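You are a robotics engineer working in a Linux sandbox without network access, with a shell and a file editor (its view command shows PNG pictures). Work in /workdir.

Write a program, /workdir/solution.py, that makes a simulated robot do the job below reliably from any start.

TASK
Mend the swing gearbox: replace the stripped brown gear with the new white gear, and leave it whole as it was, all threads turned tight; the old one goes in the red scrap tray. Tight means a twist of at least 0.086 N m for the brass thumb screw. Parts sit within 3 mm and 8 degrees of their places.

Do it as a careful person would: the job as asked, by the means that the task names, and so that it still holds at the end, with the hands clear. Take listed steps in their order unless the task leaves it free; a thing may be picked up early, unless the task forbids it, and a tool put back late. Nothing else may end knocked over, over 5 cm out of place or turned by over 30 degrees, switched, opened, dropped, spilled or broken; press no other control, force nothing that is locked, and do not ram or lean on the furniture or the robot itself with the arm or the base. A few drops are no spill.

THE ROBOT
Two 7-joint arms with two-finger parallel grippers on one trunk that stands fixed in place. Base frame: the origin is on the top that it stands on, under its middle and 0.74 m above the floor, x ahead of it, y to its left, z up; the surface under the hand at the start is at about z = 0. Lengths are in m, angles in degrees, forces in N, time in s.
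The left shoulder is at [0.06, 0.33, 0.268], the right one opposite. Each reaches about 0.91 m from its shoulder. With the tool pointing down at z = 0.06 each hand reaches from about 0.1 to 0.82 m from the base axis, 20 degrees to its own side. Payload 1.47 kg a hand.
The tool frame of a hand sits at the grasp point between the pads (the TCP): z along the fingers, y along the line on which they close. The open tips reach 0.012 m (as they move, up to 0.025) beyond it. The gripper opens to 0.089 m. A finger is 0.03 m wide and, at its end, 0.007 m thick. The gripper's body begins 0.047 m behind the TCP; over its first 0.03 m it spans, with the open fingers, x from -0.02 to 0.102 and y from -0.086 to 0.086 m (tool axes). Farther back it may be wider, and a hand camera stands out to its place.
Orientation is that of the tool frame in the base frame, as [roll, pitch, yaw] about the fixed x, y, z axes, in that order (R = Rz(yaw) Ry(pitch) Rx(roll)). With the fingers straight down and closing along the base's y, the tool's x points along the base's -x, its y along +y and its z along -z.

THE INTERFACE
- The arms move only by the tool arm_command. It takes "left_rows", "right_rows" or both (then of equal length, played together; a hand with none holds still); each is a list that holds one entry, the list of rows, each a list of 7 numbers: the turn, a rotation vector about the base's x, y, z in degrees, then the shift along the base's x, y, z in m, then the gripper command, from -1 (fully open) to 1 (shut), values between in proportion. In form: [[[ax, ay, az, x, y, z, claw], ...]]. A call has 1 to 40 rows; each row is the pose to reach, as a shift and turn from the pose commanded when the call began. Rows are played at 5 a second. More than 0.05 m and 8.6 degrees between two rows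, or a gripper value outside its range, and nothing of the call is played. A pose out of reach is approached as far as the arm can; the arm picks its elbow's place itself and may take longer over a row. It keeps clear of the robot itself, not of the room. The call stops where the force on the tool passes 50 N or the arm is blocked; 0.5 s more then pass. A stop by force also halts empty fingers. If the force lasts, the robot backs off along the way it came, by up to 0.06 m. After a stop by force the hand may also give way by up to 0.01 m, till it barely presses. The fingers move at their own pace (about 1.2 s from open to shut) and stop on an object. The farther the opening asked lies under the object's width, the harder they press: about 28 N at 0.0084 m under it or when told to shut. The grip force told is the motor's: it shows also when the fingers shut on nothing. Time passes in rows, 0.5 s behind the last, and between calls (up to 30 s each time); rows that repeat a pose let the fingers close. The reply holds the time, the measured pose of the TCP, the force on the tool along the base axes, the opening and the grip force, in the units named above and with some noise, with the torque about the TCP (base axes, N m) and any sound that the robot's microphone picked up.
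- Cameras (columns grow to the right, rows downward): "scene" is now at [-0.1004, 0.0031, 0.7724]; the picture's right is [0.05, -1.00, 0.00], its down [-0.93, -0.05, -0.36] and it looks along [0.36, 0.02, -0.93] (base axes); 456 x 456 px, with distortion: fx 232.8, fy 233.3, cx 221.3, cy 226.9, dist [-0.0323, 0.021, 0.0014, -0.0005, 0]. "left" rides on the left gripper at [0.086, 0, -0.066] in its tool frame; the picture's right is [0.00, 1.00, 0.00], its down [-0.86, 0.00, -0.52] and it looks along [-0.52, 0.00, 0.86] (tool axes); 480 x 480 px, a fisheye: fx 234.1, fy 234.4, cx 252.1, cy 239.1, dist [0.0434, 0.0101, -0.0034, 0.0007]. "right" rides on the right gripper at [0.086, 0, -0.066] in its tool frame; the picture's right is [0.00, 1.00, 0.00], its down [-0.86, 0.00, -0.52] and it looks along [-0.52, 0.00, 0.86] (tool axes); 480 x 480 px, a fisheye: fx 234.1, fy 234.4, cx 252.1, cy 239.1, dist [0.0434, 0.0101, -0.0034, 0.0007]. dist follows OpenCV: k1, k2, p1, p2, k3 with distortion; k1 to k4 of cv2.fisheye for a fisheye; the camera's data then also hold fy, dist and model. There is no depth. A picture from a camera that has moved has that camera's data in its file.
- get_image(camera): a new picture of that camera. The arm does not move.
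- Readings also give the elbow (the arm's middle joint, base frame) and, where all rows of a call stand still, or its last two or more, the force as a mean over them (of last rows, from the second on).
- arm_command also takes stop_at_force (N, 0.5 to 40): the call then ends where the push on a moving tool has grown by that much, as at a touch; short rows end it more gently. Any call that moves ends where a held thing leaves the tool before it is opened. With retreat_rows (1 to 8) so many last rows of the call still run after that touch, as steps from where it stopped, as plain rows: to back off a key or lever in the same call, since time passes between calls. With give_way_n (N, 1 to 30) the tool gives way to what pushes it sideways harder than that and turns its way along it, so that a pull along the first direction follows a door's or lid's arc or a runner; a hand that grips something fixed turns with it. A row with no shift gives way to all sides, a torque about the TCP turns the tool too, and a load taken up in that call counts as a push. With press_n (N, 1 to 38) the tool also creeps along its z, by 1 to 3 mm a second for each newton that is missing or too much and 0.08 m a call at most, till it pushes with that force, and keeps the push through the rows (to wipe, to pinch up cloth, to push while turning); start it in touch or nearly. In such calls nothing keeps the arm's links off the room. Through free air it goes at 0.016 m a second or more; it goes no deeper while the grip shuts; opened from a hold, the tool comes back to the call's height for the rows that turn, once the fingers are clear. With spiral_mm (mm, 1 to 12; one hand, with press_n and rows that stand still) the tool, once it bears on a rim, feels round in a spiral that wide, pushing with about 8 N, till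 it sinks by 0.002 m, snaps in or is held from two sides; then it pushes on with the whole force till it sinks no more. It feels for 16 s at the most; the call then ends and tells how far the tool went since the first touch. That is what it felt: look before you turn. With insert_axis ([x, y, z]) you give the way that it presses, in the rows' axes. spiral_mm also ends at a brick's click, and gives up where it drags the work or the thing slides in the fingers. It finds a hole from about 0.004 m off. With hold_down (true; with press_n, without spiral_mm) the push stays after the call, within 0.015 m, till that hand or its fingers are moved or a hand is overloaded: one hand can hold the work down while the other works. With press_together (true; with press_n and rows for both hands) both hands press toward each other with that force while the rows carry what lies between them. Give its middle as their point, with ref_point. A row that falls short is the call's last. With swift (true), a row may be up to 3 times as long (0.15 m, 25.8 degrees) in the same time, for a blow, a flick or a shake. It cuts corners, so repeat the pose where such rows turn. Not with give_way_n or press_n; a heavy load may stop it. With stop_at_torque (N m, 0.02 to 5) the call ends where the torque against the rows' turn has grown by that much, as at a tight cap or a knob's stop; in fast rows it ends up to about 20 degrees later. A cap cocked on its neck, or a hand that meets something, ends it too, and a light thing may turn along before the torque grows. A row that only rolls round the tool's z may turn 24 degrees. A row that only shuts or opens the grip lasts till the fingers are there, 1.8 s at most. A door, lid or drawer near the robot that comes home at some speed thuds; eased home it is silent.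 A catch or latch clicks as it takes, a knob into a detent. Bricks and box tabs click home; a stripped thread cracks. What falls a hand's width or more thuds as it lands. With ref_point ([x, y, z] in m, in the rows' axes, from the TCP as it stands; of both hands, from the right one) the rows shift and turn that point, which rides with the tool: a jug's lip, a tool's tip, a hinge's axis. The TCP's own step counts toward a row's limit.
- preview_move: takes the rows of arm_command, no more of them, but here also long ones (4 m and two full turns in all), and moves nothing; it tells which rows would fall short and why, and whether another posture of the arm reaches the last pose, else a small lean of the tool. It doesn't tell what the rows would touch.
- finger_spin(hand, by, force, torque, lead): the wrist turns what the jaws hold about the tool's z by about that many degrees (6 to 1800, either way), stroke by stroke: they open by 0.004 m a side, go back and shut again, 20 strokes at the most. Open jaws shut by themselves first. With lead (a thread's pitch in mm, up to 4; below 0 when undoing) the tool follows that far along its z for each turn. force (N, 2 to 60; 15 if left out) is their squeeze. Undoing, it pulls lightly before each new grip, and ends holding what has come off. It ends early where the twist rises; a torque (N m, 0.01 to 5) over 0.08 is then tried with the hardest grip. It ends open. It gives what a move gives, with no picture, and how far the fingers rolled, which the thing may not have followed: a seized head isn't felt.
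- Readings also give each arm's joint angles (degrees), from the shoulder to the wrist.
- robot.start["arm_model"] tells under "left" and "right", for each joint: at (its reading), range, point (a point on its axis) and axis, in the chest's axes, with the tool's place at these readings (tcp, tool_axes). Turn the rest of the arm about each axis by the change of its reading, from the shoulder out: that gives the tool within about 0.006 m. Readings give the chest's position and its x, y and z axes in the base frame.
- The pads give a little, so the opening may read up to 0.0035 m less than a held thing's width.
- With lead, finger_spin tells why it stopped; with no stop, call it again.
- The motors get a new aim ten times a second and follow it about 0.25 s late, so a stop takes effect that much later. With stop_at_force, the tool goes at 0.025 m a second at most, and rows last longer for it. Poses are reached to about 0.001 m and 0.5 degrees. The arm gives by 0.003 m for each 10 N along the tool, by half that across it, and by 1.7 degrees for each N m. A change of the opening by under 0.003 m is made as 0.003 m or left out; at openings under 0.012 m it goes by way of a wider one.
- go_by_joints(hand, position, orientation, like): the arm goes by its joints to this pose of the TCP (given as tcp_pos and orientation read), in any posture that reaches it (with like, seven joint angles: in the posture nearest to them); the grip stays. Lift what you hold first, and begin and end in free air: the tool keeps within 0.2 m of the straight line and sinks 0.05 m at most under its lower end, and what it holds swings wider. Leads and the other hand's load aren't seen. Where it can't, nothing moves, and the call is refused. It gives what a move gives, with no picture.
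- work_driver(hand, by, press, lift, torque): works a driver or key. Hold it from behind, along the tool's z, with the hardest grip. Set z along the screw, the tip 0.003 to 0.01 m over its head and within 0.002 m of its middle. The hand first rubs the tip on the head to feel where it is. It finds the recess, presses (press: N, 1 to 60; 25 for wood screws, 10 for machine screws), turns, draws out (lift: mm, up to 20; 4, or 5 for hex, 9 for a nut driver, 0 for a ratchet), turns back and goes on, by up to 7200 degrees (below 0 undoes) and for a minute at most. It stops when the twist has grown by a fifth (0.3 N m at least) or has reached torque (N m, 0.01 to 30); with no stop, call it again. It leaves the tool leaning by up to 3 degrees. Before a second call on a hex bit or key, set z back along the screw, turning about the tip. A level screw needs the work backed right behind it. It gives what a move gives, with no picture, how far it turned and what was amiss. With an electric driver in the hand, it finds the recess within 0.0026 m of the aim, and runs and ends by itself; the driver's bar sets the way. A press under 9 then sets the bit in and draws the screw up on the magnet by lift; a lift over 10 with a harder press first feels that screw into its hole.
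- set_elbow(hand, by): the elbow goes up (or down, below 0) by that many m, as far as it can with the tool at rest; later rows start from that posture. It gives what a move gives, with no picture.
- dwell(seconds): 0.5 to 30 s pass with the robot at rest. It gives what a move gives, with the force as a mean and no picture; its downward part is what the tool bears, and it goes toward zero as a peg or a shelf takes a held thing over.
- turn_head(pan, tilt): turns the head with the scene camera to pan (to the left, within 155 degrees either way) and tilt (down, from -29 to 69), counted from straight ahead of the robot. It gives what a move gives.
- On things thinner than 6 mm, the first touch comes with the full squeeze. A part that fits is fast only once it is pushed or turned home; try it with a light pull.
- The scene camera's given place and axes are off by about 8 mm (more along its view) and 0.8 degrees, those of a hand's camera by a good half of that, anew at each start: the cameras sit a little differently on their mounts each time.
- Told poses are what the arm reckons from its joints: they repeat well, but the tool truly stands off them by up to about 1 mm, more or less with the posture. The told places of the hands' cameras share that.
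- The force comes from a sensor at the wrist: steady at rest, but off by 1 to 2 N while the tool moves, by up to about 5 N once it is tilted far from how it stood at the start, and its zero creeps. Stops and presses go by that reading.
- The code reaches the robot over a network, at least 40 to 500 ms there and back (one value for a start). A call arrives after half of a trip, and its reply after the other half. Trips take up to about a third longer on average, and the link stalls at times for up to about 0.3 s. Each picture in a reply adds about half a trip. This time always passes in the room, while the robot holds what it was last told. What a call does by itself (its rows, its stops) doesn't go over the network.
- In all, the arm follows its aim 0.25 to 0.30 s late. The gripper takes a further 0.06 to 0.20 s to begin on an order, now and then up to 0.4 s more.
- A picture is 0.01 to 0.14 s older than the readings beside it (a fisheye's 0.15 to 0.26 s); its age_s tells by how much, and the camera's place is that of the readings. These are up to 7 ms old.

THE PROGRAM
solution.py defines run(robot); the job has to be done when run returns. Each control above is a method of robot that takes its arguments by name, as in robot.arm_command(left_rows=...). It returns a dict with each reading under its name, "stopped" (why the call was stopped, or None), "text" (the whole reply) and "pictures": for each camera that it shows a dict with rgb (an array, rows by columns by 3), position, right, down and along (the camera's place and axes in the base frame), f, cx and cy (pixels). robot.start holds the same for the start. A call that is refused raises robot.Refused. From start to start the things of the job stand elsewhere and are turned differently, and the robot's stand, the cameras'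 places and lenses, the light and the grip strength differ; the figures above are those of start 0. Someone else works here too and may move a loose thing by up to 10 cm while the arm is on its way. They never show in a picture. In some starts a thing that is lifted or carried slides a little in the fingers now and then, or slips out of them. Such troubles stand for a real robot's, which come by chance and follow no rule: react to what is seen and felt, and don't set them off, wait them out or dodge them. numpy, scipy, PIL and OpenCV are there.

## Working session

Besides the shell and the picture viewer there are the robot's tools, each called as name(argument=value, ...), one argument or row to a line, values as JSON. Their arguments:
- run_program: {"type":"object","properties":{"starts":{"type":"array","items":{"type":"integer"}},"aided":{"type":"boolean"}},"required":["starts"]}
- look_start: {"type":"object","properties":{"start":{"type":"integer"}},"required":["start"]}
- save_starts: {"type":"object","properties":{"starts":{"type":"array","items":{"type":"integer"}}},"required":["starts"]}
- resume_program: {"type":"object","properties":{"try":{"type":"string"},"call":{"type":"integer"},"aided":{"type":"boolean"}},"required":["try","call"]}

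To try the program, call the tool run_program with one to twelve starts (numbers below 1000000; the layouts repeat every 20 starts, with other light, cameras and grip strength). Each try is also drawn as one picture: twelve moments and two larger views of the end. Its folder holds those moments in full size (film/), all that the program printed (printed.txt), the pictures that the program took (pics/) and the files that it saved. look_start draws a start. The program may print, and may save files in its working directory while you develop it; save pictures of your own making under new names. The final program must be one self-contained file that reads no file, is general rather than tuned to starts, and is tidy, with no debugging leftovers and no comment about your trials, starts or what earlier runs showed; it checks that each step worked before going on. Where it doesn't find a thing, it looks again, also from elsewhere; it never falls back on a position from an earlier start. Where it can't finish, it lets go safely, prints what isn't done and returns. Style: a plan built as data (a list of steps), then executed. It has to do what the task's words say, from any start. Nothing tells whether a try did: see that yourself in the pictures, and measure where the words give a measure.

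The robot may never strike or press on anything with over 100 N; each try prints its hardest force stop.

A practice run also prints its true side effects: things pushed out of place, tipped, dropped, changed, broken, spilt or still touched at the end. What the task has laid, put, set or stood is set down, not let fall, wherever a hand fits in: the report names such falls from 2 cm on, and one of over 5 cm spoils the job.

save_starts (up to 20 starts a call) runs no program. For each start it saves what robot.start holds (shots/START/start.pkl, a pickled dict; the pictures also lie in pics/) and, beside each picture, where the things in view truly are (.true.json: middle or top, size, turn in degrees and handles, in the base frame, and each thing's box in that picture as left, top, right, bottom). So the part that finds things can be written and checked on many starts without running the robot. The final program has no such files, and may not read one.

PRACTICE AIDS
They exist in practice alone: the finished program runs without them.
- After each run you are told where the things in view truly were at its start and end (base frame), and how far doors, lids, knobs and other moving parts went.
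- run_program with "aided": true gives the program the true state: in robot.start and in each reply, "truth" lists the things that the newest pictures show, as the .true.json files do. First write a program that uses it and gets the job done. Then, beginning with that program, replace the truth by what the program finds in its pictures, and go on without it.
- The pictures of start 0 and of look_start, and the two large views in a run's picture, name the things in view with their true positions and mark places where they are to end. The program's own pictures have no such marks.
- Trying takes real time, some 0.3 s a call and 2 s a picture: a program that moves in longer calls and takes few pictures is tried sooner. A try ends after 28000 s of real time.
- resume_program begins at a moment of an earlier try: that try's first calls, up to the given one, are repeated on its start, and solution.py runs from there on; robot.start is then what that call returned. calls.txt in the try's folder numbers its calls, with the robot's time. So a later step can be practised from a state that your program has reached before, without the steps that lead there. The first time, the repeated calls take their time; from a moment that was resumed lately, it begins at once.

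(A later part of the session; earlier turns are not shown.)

```bash
cd /workdir; cat dev/lib.py dev/a1.py; cat dev/dv.py
```

```text
import numpy as np, cv2, pickle, time
from scipy.spatial.transform import Rotation as Rot

DOWN = Rot.from_euler('xyz', [180, 0, 180], degrees=True)
def ori(yaw=0, pitch=0, roll=0):
    return Rot.from_euler('z', yaw, degrees=True) * Rot.from_euler('y', -pitch, degrees=True) * Rot.from_euler('x', roll, degrees=True) * DOWN
def claw(w):
    return float(np.clip(1 - 2 * w / 0.089, -1, 1))
SHOTS = []
class Arm:
    def __init__(s, robot, side):
        s.r, s.side = robot, side
        s.last = robot.start
        s.sync(); s.aim, s.aimR = s.p, s.R
        s.c = claw(s.width)
    @property
    def pos(s): return np.array(s.last[s.side + '_tcp_pos'])
    @property
    def rot(s): return Rot.from_euler('xyz', s.last[s.side + '_orientation'], degrees=True)
    @property
    def width(s): return s.last[s.side + '_grip_width']
    @property
    def force(s): return np.array(s.last[s.side + '_wrist_force'])
    @property
    def torque(s): return np.array(s.last[s.side + '_wrist_torque'])
    def sync(s):
        s.p, s.R = s.pos, s.rot
    def show(s, tag=''):
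        l = s.last
        extra = [x[:110] for x in l['text'].split('\n') if not x.startswith(('stops so far', 'left_', 'right_', 'chest', 'head', 't:', 'right joints', 'left joints'))]
        print(tag, 't', l['t'], 'cmd', np.round(s.p, 4), 'pos', s.pos, l[s.side + '_orientation'], 'F', s.force, 'T', s.torque, 'w', s.width, 'gf', l[s.side + '_gripper_force'], extra, flush=True)
    def go(s, p=None, R=None, w=None, step=0.03, astep=8, hold=0, tag=None, **kw):
        p = s.aim if p is None else np.array(p, float)
        R = s.aimR if R is None else R
        if w is not None: s.c = claw(w)
        d = p - s.p; rv = (R * s.R.inv()).as_rotvec(degrees=True)
        n = max(1, int(np.ceil(max(np.linalg.norm(d) / step, np.linalg.norm(rv) / astep))))
        fr = [(i + 1) / n for i in range(n)] + [1.0] * hold
        done = 0
        while fr:
            part, fr = fr[:40], fr[40:]
            rows = [[*(rv * (f - done)), *(d * (f - done)), s.c] for f in part]
            rows = [[float(x) for x in r] for r in rows]
            s.last = s.r.arm_command(**{s.side + '_rows': [rows]}, **kw)
            done = part[-1]
            if s.last['stopped']: break
        if s.last['stopped'] or 'press_n' in kw or 'give_way_n' in kw: s.sync()
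        else:
            s.p, s.R = p, R
            if np.linalg.norm(s.force) < 2.5:
                s.p = p + 0.5 * (s.pos - p)
                s.R = Rot.from_rotvec(0.5 * (s.rot * R.inv()).as_rotvec()) * R
        s.aim, s.aimR = (s.pos if s.last['stopped'] or 'press_n' in kw else p), R
        if s.last['stopped'] and 'as was asked' not in s.last['stopped'] and tag is None: tag = 'STOP'
        if tag is not None: s.show(tag)
        return s.last
    def settle(s, p):
        for i in range(5):
            s.go(p, step=0.005)
            if np.linalg.norm((s.pos - p)[:2]) < 0.0003: break
    def path(s, way, **kw):
        rows = []
        for p, R, w in way:
            rows.append([float(x) for x in (*(R * s.R.inv()).as_rotvec(degrees=True), *(p - s.p), claw(w))])
        s.last = s.r.arm_command(**{s.side + '_rows': [rows]}, **kw)
        s.c = claw(way[-1][2])
        if s.last['stopped']: s.sync(); s.aim, s.aimR = s.p, s.R
        else: s.p, s.R = way[-1][:2]; s.aim, s.aimR = s.p, s.R
        return s.last
    def by(s, d, **kw): return s.go(s.aim + np.array(d), **kw)
    def call(s, name, tag=None, **kw):
        s.last = getattr(s.r, name)(**kw); s.sync(); s.aim = s.p
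        if tag is not None: s.show(tag)
        return s.last
    def snap(s, name, cam=None):
        cam = cam or s.side
        r = s.r.get_image(camera=cam)
        pic = r['pictures'][cam]
        pickle.dump({**s.last, **r}, open(f'{name}.pkl', 'wb'))
        s.shot = r
        return pic
def truth(r, name):
    return [t for t in r.get('truth', []) if t['name'] == name and 'centre' in t]
CAMT = np.array([0.086, 0, -0.066]); CAMA = np.array([-0.517, 0, 0.856])
def look_pose(target, dist, R):
    cam = np.array(target) - dist * R.apply(CAMA)
    return cam - R.apply(CAMT)

def tell(r, *names):
    for t in r.get('truth', []):
        if 'centre' in t and (not names or any(n in t['name'] for n in names)): print('   TRUE', t['name'], t['centre'], t['size'], t['yaw'], t['tilt'], t['foot_top_z'])
TIP = 0.0253
class Lost(Exception): pass
def run(robot):
    try: job(robot)
    except Lost as e: print('LOST', e)
def job(robot):
    L, A = Arm(robot, 'left'), Arm(robot, 'right')
    L.go([0.22, 0.50, 0.35])
    A.call('go_by_joints', hand='right', position=[0.30, -0.2, 0.27], orientation=[180, 0, 90], like=[28, -40, 0, 145, 0, 70, -60]); A.aimR = ori(-90)
    n = [0]
    def snap(name):
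        n[0] += 1; A.snap(f'{n[0]:03d}_{name}'); return A.shot
    def find(name, near=None):
        ts = truth(A.shot, name)
        if near is not None: ts.sort(key=lambda t: np.linalg.norm(np.array(t['centre']) - near))
        return ts[0] if ts else None
    snap('survey')
    G = np.array(find('black swing knob')['centre']) * [1, 1, 0]
    Z = lambda z: np.array([0, 0, z])
    W = ori(-90)
    def inhand(name, tag):
        snap(tag); t = find(name, A.pos)
        print('  INHAND', tag, 't', A.last['t'], None if t is None else (np.round((np.array(t['centre']) - A.pos) * 1000, 1).tolist(), t['yaw'], t['tilt']), 'w', A.width, 'gf', A.last['right_gripper_force'])
        if A.width < 0.005:
            A.go([*A.aim[:2], 0.2], w=0.08); snap('lost'); tell(A.shot, name)
            raise Lost(f'{name} at {tag}')
    def carry(to, z, name, tag, R=W):
        A.go([*A.aim[:2], max(z, A.aim[2])]); A.go([*to[:2], z], R); inhand(name, tag)
    def touch(depth, tag, f=2.5):
        A.by([0, 0, -depth], step=0.001, stop_at_force=f, tag=tag)
    for j, (yaw, f) in enumerate(((-90, 0), (-90, 0.06), (-135, 0.02), (-45, 0.02), (0, 0), (0, 0.05))):
        R = ori(yaw); A.go(G + Z(0.147) - R.apply([f, 0, 0]), R, hold=1); snap(f'cal{j}')
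    # knob
    A.go(G + Z(0.16), W, w=0.034); A.settle(G + Z(0.145)); A.go(G + Z(0.0965 + TIP), step=0.005); A.settle(A.aim); snap('knob_pre')
    A.go(w=0, hold=1, tag='knob grip'); inhand('black swing knob', 'knob_grip')
    for i in range(8):
        A.by([0, 0, 0.003], step=0.001, tag='pull')
        if A.force[2] > -2: break
    A.go(G + Z(0.15)); inhand('black swing knob', 'knob_up')
    wg = np.array(find('white gear')['centre']) if find('white gear') else np.array(truth(robot.start, 'white gear')[0]['centre'])
    spots = [G + [dx, dy, 0] for dx, dy in ((0.06, -0.145), (-0.04, -0.15), (-0.03, -0.22), (-0.12, -0.03), (-0.11, 0.06))]
    spots = [s for s in spots if np.linalg.norm((s - wg)[:2]) > 0.075 and np.linalg.norm(s[:2] - [0.06, -0.33]) > 0.21]
    cspot, kspot = spots[0], spots[1]
    carry(kspot, 0.15, 'black swing knob', 'knob_carried'); A.go(kspot + Z(0.035)); touch(0.02, 'knob down'); A.go(w=0.034, hold=1); A.by(Z(0.04)); snap('knob_set')
    A.go([*A.aim[:2], 0.15])
    az = np.degrees(np.arctan2(G[1] + 0.33, G[0] + 0.04 - 0.06))
    lo, hi = -130, az - 25
    holes = {}
    def arc(p0, p1, a0, a1, w, step=22):
        k = int(np.ceil(abs(a1 - a0) / step))
        return [(p0 + (p1 - p0) * (i + 1) / k, ori(a0 + (a1 - a0) * (i + 1) / k), w) for i in range(k)]
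    for sgn in (-1, 1):
        S = G + [0.04 * sgn, 0, 0]
        A.go(S + Z(0.15), W, w=0.028); A.go(S + Z(0.0835 + TIP), step=0.005); A.settle(A.aim); snap('screw_pre')
        p = A.aim.copy(); yaw = -90; turned = 0
        f0 = A.force
        for stroke in range(22):
            q = p + Z(0.0008 * (hi - lo) / 360)
            way = [(A.aim, ori(yaw), 0.028)] + arc(A.aim, p, yaw, lo, 0.028) + [(p, ori(lo), 0.028), (p, ori(lo), 0.0)] + arc(p, q, lo, hi, 0.0) + [(q + Z(0.0015 if turned > 1600 else 0), ori(hi), 0.0)] * (3 if turned > 1600 else 1)
            A.path(way); yaw = hi; p = q; turned += hi - lo
            print('  stroke', stroke, 't', A.last['t'], turned, 'dz', round((A.pos[2] - p[2]) * 1000, 1), np.round((A.pos - p)[:2] * 1000, 1), np.round(A.force - f0, 1), A.torque, A.width, A.last['stopped'])
            if turned - (hi - lo) > 1600 and A.force[2] - f0[2] > -1.5: break
            A.aim = p
        A.by(Z(0.01), step=0.002, tag='screw out'); A.go(S + Z(0.15)); inhand('brass thumb screw', 'screw_up')
        b = np.array(find('screw block')['centre']) if find('screw block') else G + [0.045, -0.235, 0]
        H = b * [1, 1, 0] + [0, -0.022 * sgn, 0]
        carry(H, 0.15, 'brass thumb screw', 'screw_carried')
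        A.go(H + Z(0.08)); snap('block'); A.go(H + Z(0.066)); A.settle(A.aim); inhand('brass thumb screw', 'screw_over_block')
        touch(0.02, 'screw down')
        if A.pos[2] > 0.056: A.go(hold=2, press_n=8, spiral_mm=4, tag='spiral')
        holes[sgn] = A.pos
        A.go(w=0.03, hold=1); A.by(Z(0.03)); snap('screw_set'); tell(A.shot, 'thumb', 'block'); A.go([*A.aim[:2], 0.15])
    # cover
    A.go(G + Z(0.15), W, w=0.036); snap('cover_top'); A.go(G + Z(0.0762 + TIP), step=0.005); A.settle(A.aim); snap('cover_pre')
    A.go(w=0, hold=1, tag='cover grip'); inhand('cream gearbox cover', 'cover_grip')
    A.go(G + Z(0.145), step=0.005); inhand('cream gearbox cover', 'cover_up')
    carry(cspot, 0.145, 'cream gearbox cover', 'cover_carried'); A.go(cspot + Z(0.04)); touch(0.02, 'cover down'); A.go(w=0.036, hold=1); A.by(Z(0.04)); snap('cover_set')
    A.go([*A.aim[:2], 0.15])
    # old gear
    A.go(G + Z(0.15), W, w=0.024); snap('open_top'); A.go(G + Z(0.0725 + TIP), step=0.005); A.settle(A.aim); snap('brown_pre')
    A.go(w=0, hold=1, tag='brown grip'); inhand('stripped brown gear', 'brown_grip')
    A.by(Z(0.004), step=0.001, tag='lift'); A.by(Z(0.004), step=0.001, tag='lift')
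    A.go(G + Z(0.162), step=0.005); inhand('stripped brown gear', 'brown_up')
    T = np.array((find('red scrap tray') or truth(robot.start, 'red scrap tray')[0])['centre']) * [1, 1, 0]
    RT = W if T[0] > 0.25 else ori(-20)
    carry(T, 0.162, 'stripped brown gear', 'brown_carried', RT); A.go(T + Z(0.06)); touch(0.02, 'brown down'); A.go(w=0.026, hold=1); A.by(Z(0.04)); snap('brown_set')
    A.go([*A.aim[:2], 0.16]); A.go(G + Z(0.15), W); snap('empty'); A.go(G + Z(0.147) + [0, -0.05, 0]); snap('empty2')
    # new gear
    RW = W if wg[1] < G[1] - 0.2 or abs(wg[0] - G[0]) > 0.09 else ori(0 if wg[0] < G[0] else -150)
    A.go([*wg[:2], 0.16], RW, w=0.03); snap('white_far'); wg = np.array(find('white gear')['centre']) * [1, 1, 0]
    A.go(wg + Z(0.16)); A.go(wg + Z(0.08)); snap('white_near'); A.go(wg + Z(0.0165 + TIP), step=0.005); A.settle(A.aim); snap('white_pre')
    A.go(w=0, hold=1, tag='white grip'); inhand('white gear', 'white_grip')
    carry(G, 0.162, 'white gear', 'white_carried')
    A.go(G + Z(0.153)); A.settle(A.aim); inhand('white gear', 'white_over')
    touch(0.06, 'white down')
    if A.pos[2] > 0.13:
        A.go(hold=2, press_n=6, spiral_mm=4, tag='spiral'); touch(0.06, 'white down')
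    inhand('white gear', 'white_in'); A.go(w=0.024, hold=1); A.go(G + Z(0.15), step=0.01); snap('white_set'); tell(A.shot, 'gear')
    # cover back
    A.go(cspot + Z(0.15), W, w=0.04); snap('cover_far'); c = np.array(find('cream gearbox cover')['centre']) * [1, 1, 0] + [0, 0.013, 0]
    A.go(c + Z(0.07)); snap('cover_near'); A.go(c + Z(0.0042 + TIP), step=0.005); A.settle(A.aim); A.go(w=0, hold=1, tag='cover grip'); inhand('cream gearbox cover', 'cover_grip2')
    carry(G, 0.145, 'cream gearbox cover', 'cover_carried2'); A.settle(G + Z(0.14)); touch(0.045, 'cover down')
    if A.pos[2] > 0.105:
        A.go(hold=2, press_n=6, spiral_mm=4, tag='spiral'); touch(0.04, 'cover down')
    inhand('cream gearbox cover', 'cover_in'); A.go(w=0.036, hold=1); A.go(G + Z(0.15), step=0.01); snap('cover_on'); tell(A.shot, 'cover')
    for sgn in (1, -1):
        S = G + [0.04 * sgn, 0, 0]
        A.go([*holes[sgn][:2], 0.15], W, w=0.03); snap('screw_far'); H = np.array(find('brass thumb screw', holes[sgn])['centre']) * [1, 1, 0]
        A.go(H + Z(0.08)); snap('screw_near'); A.go(H + Z(0.0265 + TIP), step=0.005); A.settle(A.aim); A.go(w=0, hold=1, tag='screw grip'); inhand('brass thumb screw', 'screw_grip2')
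        A.by(Z(0.012), step=0.003)
        carry(S, 0.15, 'brass thumb screw', 'screw_carried2'); A.go(S + Z(0.122)); A.settle(A.aim); inhand('brass thumb screw', 'screw_over')
        touch(0.015, 'screw down')
        if A.pos[2] > 0.1155: A.go(hold=2, press_n=6, spiral_mm=3, tag='spiral')
        inhand('brass thumb screw', 'screw_in')
        p = np.array([*S[:2], A.pos[2]]); yaw = -90; turned = 0; f0 = A.force; t0 = A.torque; A.go(p, R=W)
        a0 = -90
        for stroke in range(24):
            q = p - Z(0.0008 * (a0 - lo) / 360)
            A.path(arc(p - Z(0.001), q - Z(0.001), a0, lo, 0.0, 10 if turned < 1500 else 5), stop_at_torque=0.08)
            yaw = (A.rot * DOWN.inv()).as_euler('zyx', degrees=True)[0]; turned += a0 - yaw
            print('  in', stroke, 't', A.last['t'], round(turned), 'z', A.pos[2], np.round((A.pos - p)[:2] * 1000, 1), np.round(A.force - f0, 1), A.torque, A.width, (A.last['stopped'] or '')[:90], A.last.get('heard'))
            if A.last['stopped']: break
            p = np.array([*p[:2], A.pos[2]])
            A.path([(p, ori(lo), 0.0), (p, ori(lo), 0.028)] + arc(p, p, lo, hi, 0.028) + [(p, ori(hi), 0.028), (p, ori(hi), 0.0)]); a0 = hi
        if sgn == 1:
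            for i in range(10):
                yaw -= 4; A.go(R=ori(yaw)); ts = [robot.dwell(seconds=0.5)['right_wrist_torque'][2] for k in range(2)] + [robot.dwell(seconds=2)['right_wrist_torque'][2]]
                print('    twist', round(yaw), A.last['right_orientation'], A.torque[2], ts, A.force, A.width, A.last.get('heard'))
            snap('tw'); tell(A.shot, 'thumb')
        else:
            snap('tw'); tell(A.shot, 'thumb')
            A.go(w=0.028, hold=1); A.go(R=ori(-40))
            for tq in (0.12, 0.2):
                A.call('finger_spin', tag='fspin', hand='right', by=90, force=60, torque=tq, lead=0.8); print(A.last['text'].split('head pan')[1]); snap('tw'); tell(A.shot, 'thumb')
        A.go(w=0.028, hold=1); A.go(S + Z(0.15), step=0.01); A.go(R=W); snap('screw_tight'); tell(A.shot, 'thumb', 'cover')
    A.go(kspot + Z(0.15), W, w=0.036); snap('knob_far'); c = np.array(find('black swing knob')['centre']) * [1, 1, 0]
    A.go(c + Z(0.07)); snap('knob_near'); A.go(c + Z(0.0015 + TIP), step=0.005); A.settle(A.aim); A.go(w=0, hold=1, tag='knob grip'); inhand('black swing knob', 'knob_grip2')
    carry(G, 0.15, 'black swing knob', 'knob_carried2'); A.settle(G + Z(0.138)); touch(0.02, 'knob down')
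    inhand('black swing knob', 'knob_touch')
    if A.pos[2] > 0.131: A.go(hold=2, press_n=10, spiral_mm=3, tag='spiral')
    f0 = A.force
    for i in range(14):
        f = A.force - f0
        A.by(np.array([f[0] * 0.00018, f[1] * 0.00018, -0.001]), step=0.002, hold=2, tag='push')
        if A.force[2] > 30: break
    A.go(A.pos, hold=2, tag='relax'); A.by(Z(0.002), hold=2, tag='pulltest'); A.by(Z(-0.002))
    inhand('black swing knob', 'knob_in'); A.go(A.pos); A.go(w=0.034, hold=1); A.go(G + Z(0.16), step=0.01); snap('done'); tell(A.shot, 'swing knob', 'thumb', 'cover', 'gear')
    A.go(G + Z(0.146), w=0, hold=1); touch(0.01, 'knob top'); A.go(hold=12, press_n=35, tag='press'); A.go(G + Z(0.146)); touch(0.01, 'knob top'); A.go(G + Z(0.18)); snap('done2'); tell(A.shot, 'swing knob')
"""dev helpers: loads src/*.py"""
import glob, pickle, sys, os
_src=''.join(open(f).read() for f in sorted(glob.glob('/workdir/src/*.py')))
exec(compile(_src,'built','exec'))
def rec(s,tag,k=0):
    d=f'/workdir/runs/011_start{s}' if s!=0 else '/workdir/runs/010_start0'
    fs=sorted(glob.glob(f'{d}/[0-9][0-9][0-9]_{tag}.pkl'))
    if len(fs)<=k: return None
    return pickle.load(open(fs[k],'rb'))
def tpose(r):
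    p=shift(*r['right_tcp_pos']); p[:3,:3]=Rotation.from_euler('xyz',r['right_orientation'],degrees=True).as_matrix(); return p
def T(r,n,near=None):
    ts=[t for t in r['truth'] if t['name']==n and 'centre' in t]
    if near is not None: ts.sort(key=lambda t:np.linalg.norm(np.array(t['centre'])-near))
    return ts[0] if ts else None
def save(name, im): cv2.imwrite(name, np.ascontiguousarray(np.clip(im,0,255).astype(np.uint8)[:, :, ::-1]))
def grid(ims, n):
    while len(ims) % n: ims = ims + [np.zeros_like(ims[0])]
    return np.vstack([np.hstack(ims[i:i + n]) for i in range(0, len(ims), n)])
def draw(view, bodies, at=None, half=80, s=3, hand=False, text=None):
    """bodies in the base frame"""
    sc=[(sh,inverse(view.camera)@p) for sh,p in bodies]
    u,v=view.project(at) if at is not None else (half,half)
    M=np.array([[s,0,s*(half-u)],[0,s,s*(half-v)]],float)
    im=cv2.warpAffine(np.clip(view.rgb,0,255).astype(np.uint8),M,(2*half*s,2*half*s),flags=cv2.INTER_CUBIC)
    pts=[view.pixels(carried(p,o[:,:3])) for (sh,p),o in zip(sc,view.contour(sc))]
    if hand: pts.append(view.project(view.hand.points(view.tool)))
    for P in pts:
        for q in P@M[:,:2].T+M[:,2]:
            if np.all(np.abs(q)<5000): cv2.circle(im,(int(round(q[0]*16)),int(round(q[1]*16))),14,(255,0,255),-1,cv2.LINE_AA,4)
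    if text: cv2.putText(im,text,(3,14),0,0.45,(255,255,0),1,cv2.LINE_AA)
    return im
STARTS=(0,2,3,5,6,8,10,18,19)
MOUNT=shift(0.0865,0,-0.0664); MOUNT[:3,:3]=np.array([[0,-0.8551,-0.5185],[1,0,0],[0,-0.5185,0.8551]]); MOUNT[:3,:3]=Rotation.from_matrix(MOUNT[:3,:3]).as_matrix()
def mkview(r,err=np.eye(4)): return View(r['pictures']['right'],r['right_grip_width'],MOUNT,err)
def errpose(v): return shift(*v[:3])@turn(*v[3:6])
def assembled(g): return [(COVER,g@shift(z=0.072)),(KNOB,g@shift(z=0.095)),(SCREW,g@shift(-0.04,0,0.067)),(SCREW,g@shift(0.04,0,0.067))]
NAMES={'knob':'black swing knob','cover':'cream gearbox cover','brown gear':'stripped brown gear','white gear':'white gear','screw block':'screw block','scrap tray':'red scrap tray'}
def true_pose(kind,t):
    p=shift(*t['centre'])@shift(z=-kind.height/2)
    if kind is COVER: return p@turn(z=t['yaw']+90)@shift(y=0.0133)
    return p if kind.round else p@turn(z=t['yaw'])
```

View /workdir/start0/pics/000_scene.png

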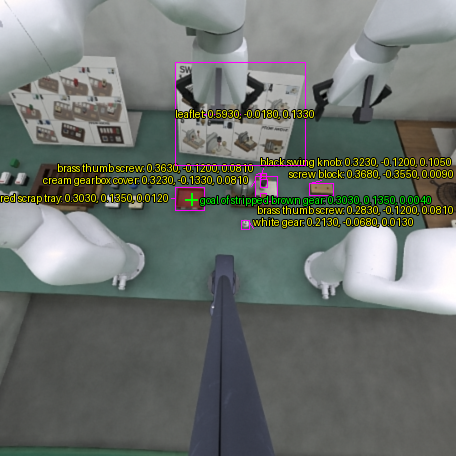

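```bash
cd /workdir; ls; ls runs; ls runs/011_start2 | head -100; cat dev/t11.py dev/t12.py dev/t13.py
```

```text
dev
pics
runs
shots
solution.py
src
start0
v
002_start5
003_start5
004_start5
005_start5
006_start5
007_start5
008_start5
009_start17
010_start0
011_start10
011_start18
011_start19
011_start2
011_start3
011_start5
011_start6
011_start8
001_survey.pkl
002_cal0.pkl
003_cal1.pkl
004_cal2.pkl
005_cal3.pkl
006_cal4.pkl
007_cal5.pkl
008_knob_pre.pkl
009_knob_grip.pkl
010_knob_up.pkl
011_knob_carried.pkl
012_knob_set.pkl
013_screw_pre.pkl
014_screw_up.pkl
015_screw_carried.pkl
016_block.pkl
017_screw_over_block.pkl
018_screw_set.pkl
019_screw_pre.pkl
020_screw_up.pkl
021_screw_carried.pkl
022_block.pkl
023_screw_over_block.pkl
024_screw_set.pkl
025_cover_top.pkl
026_cover_pre.pkl
027_cover_grip.pkl
028_cover_up.pkl
029_cover_carried.pkl
030_cover_set.pkl
031_open_top.pkl
032_brown_pre.pkl
033_brown_grip.pkl
034_brown_up.pkl
035_brown_carried.pkl
036_brown_set.pkl
037_empty.pkl
038_empty2.pkl
039_white_far.pkl
040_white_near.pkl
041_white_pre.pkl
042_white_grip.pkl
043_white_carried.pkl
044_white_over.pkl
045_white_in.pkl
046_white_set.pkl
047_cover_far.pkl
048_cover_near.pkl
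049_cover_grip2.pkl
050_cover_carried2.pkl
051_cover_in.pkl
052_cover_on.pkl
053_screw_far.pkl
054_screw_near.pkl
055_screw_grip2.pkl
056_screw_carried2.pkl
057_screw_over.pkl
058_screw_in.pkl
059_tw.pkl
060_screw_tight.pkl
061_screw_far.pkl
062_screw_near.pkl
063_screw_grip2.pkl
064_screw_carried2.pkl
065_screw_over.pkl
066_screw_in.pkl
067_tw.pkl
068_tw.pkl
069_tw.pkl
070_screw_tight.pkl
071_knob_far.pkl
072_knob_near.pkl
073_knob_grip2.pkl
074_knob_carried2.pkl
075_knob_touch.pkl
076_knob_in.pkl
077_done.pkl
078_done2.pkl
calls.txt
film
film.png
pics
printed.txt
solution.py
import sys; sys.path.insert(0,'dev')
from dv import *
import time
out={}; ims=[]
for s in STARTS:
    t0=time.time(); b=Bench(); r=rec(s,'survey'); v=mkview(r); G=np.array(T(r,'black swing knob')['centre'])
    g=b.find_gearbox(v); t1=time.time()
    b.set_gearbox(g.pose)
    vs=[mkview(rec(s,f'cal{i}')) for i in range(6)]
    err,sup=b.measure_gearbox(vs); out[s]=(err,b.gearbox)
    print(s,'rough',round(g.merit,2),np.round((g.pose[:2,3]-G[:2])*1000),heading(g.pose).__round__(1),'fine',np.round((b.gearbox[:2,3]-G[:2])*1000,2),round(heading(b.gearbox),2),round(sup,2),np.round(err[:3,3]*1000,1),np.round(turn_between(np.eye(4),err),2),round(t1-t0,1),round(time.time()-t1,1))
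    v.correct(err)
    for w in vs: w.correct(err)
    for th,nm in ((b.new_gear,'white gear'),(b.block,'screw block')):
        t1=time.time(); f=b.find(th,v); t=T(r,nm)
        print('    ',nm,None if f is None else (round(f.merit,2),np.round((th.kind.middle(f.pose)-t['centre'])*1000,1),round(lean(f.pose)),round(heading(f.pose),1)),round(time.time()-t1,1))
        if f: b.note(th,f)
    b.map_out([v]+vs)
    ims.append(np.dstack([np.clip(b.clutter*900,0,255),b.open_ground*120,np.clip(b.bare_around()*2500,0,255)])[::-1,::-1])
pickle.dump(out,open('dev/cal2.pkl','wb'))
save('v/a.png',cv2.resize(grid(ims,3),None,fx=0.8,fy=0.8))
import sys; sys.path.insert(0,'dev')
from dv import *
import time
cal=pickle.load(open('dev/cal2.pkl','rb')); cal[6]=(cal[6][0],shift(*cal[6][1][:3,3]))
cases=[('knob_pre','knob'),('knob_set','knob'),('knob_far','knob'),('knob_near','knob'),('done2','knob'),('cover_top','knob'),('screw_set','s'),('screw_near','s'),('screw_tight','s'),('cover_on','s'),('cover_top','cover'),('cover_set','cover'),('cover_near','cover'),('cover_on','cover'),('open_top','cover'),('open_top','brown gear'),('brown_set','brown gear'),('empty','brown gear'),('empty','white gear'),('white_near','white gear'),('white_set','white gear'),('brown_carried','scrap tray'),('block','screw block'),('screw_near','screw block')]
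for tag,nm in cases:
  print('==',tag,nm)
  for s in (0,2,3,5,10,18,19):
    r=rec(s,tag)
    if r is None: continue
    b=Bench(); b.set_gearbox(cal[s][1]); v=mkview(r,cal[s][0])
    for th in b.things:
        if th.kind is SCREW: th.pose=None; continue
        t=T(r,NAMES[th.name]) or (T(rec(s,'survey'),NAMES[th.name]) if th is b.block else None)
        th.pose=None if t is None else true_pose(th.kind,t)
        if t is not None and r['right_grip_width']<0.026 and np.linalg.norm(np.array(t['centre'])-r['right_tcp_pos'])<0.035 and r['right_gripper_force']>10: th.nest='hand'
    th=b.screws[0] if nm=='s' else [x for x in b.things if x.name==nm][0]
    t=T(r,'brass thumb screw',r['right_tcp_pos']) if nm=='s' else T(r,NAMES[nm])
    th.pose=None if t is None else true_pose(th.kind,t)
    t1=time.time(); f=b.find(th,v)
    if f is None: print('   ',s,'None',None if t is None else t['centre']); continue
    d=f.pose[:3,3]-(th.pose[:3,3] if t else 0)
    print('   ',s,f.nest,round(f.merit,2),np.round(d*1000,1),'lean',round(lean(f.pose)),'' if th.kind.round else round(wrapped(heading(f.pose)-(heading(th.pose) if t else 0)),1),round(time.time()-t1,1),'' if t else 'NOT IN VIEW')
import sys; sys.path.insert(0,'dev')
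from dv import *
import time
cal=pickle.load(open('dev/cal2.pkl','rb'))
ims=[]
for tag,nm in (('knob_carried','knob'),('knob_carried2','knob'),('screw_over_block','s'),('screw_over','s'),('screw_in','s'),('cover_carried','cover'),('cover_carried2','cover'),('brown_carried','brown gear'),('white_over','white gear')):
  print('==',tag)
  for s in (0,2,3,5,10,18,19):
   for k in (0,1):
    r=rec(s,tag,k)
    if r is None or r['right_grip_width']<0.005: continue
    b=Bench(); v=mkview(r,cal[s][0]); th=b.screws[0] if nm=='s' else [x for x in b.things if x.name==nm][0]
    h=th.kind.holds[0]; held=shift(z=tip_reach(h.width)-h.depth+h.height)@turn(y=180)@turn(z=90)
    t=T(r,'brass thumb screw',r['right_tcp_pos']) if nm=='s' else T(r,NAMES[nm])
    t1=time.time(); f=b.find_in_hand(th,held,v)
    if f is None: print('   ',s,None); continue
    P=v.tool@f; d=P[:3,3]-true_pose(th.kind,t)[:3,3]
    print('   ',s,'slide',np.round((f[:3,3]-held[:3,3])*1000,1),'lean',round(lean(P),1),'true',t['tilt'],'err',np.round(d*1000,1),'' if th.kind.round else (round(heading(P),1),t['yaw']+90),round(time.time()-t1,1))
```

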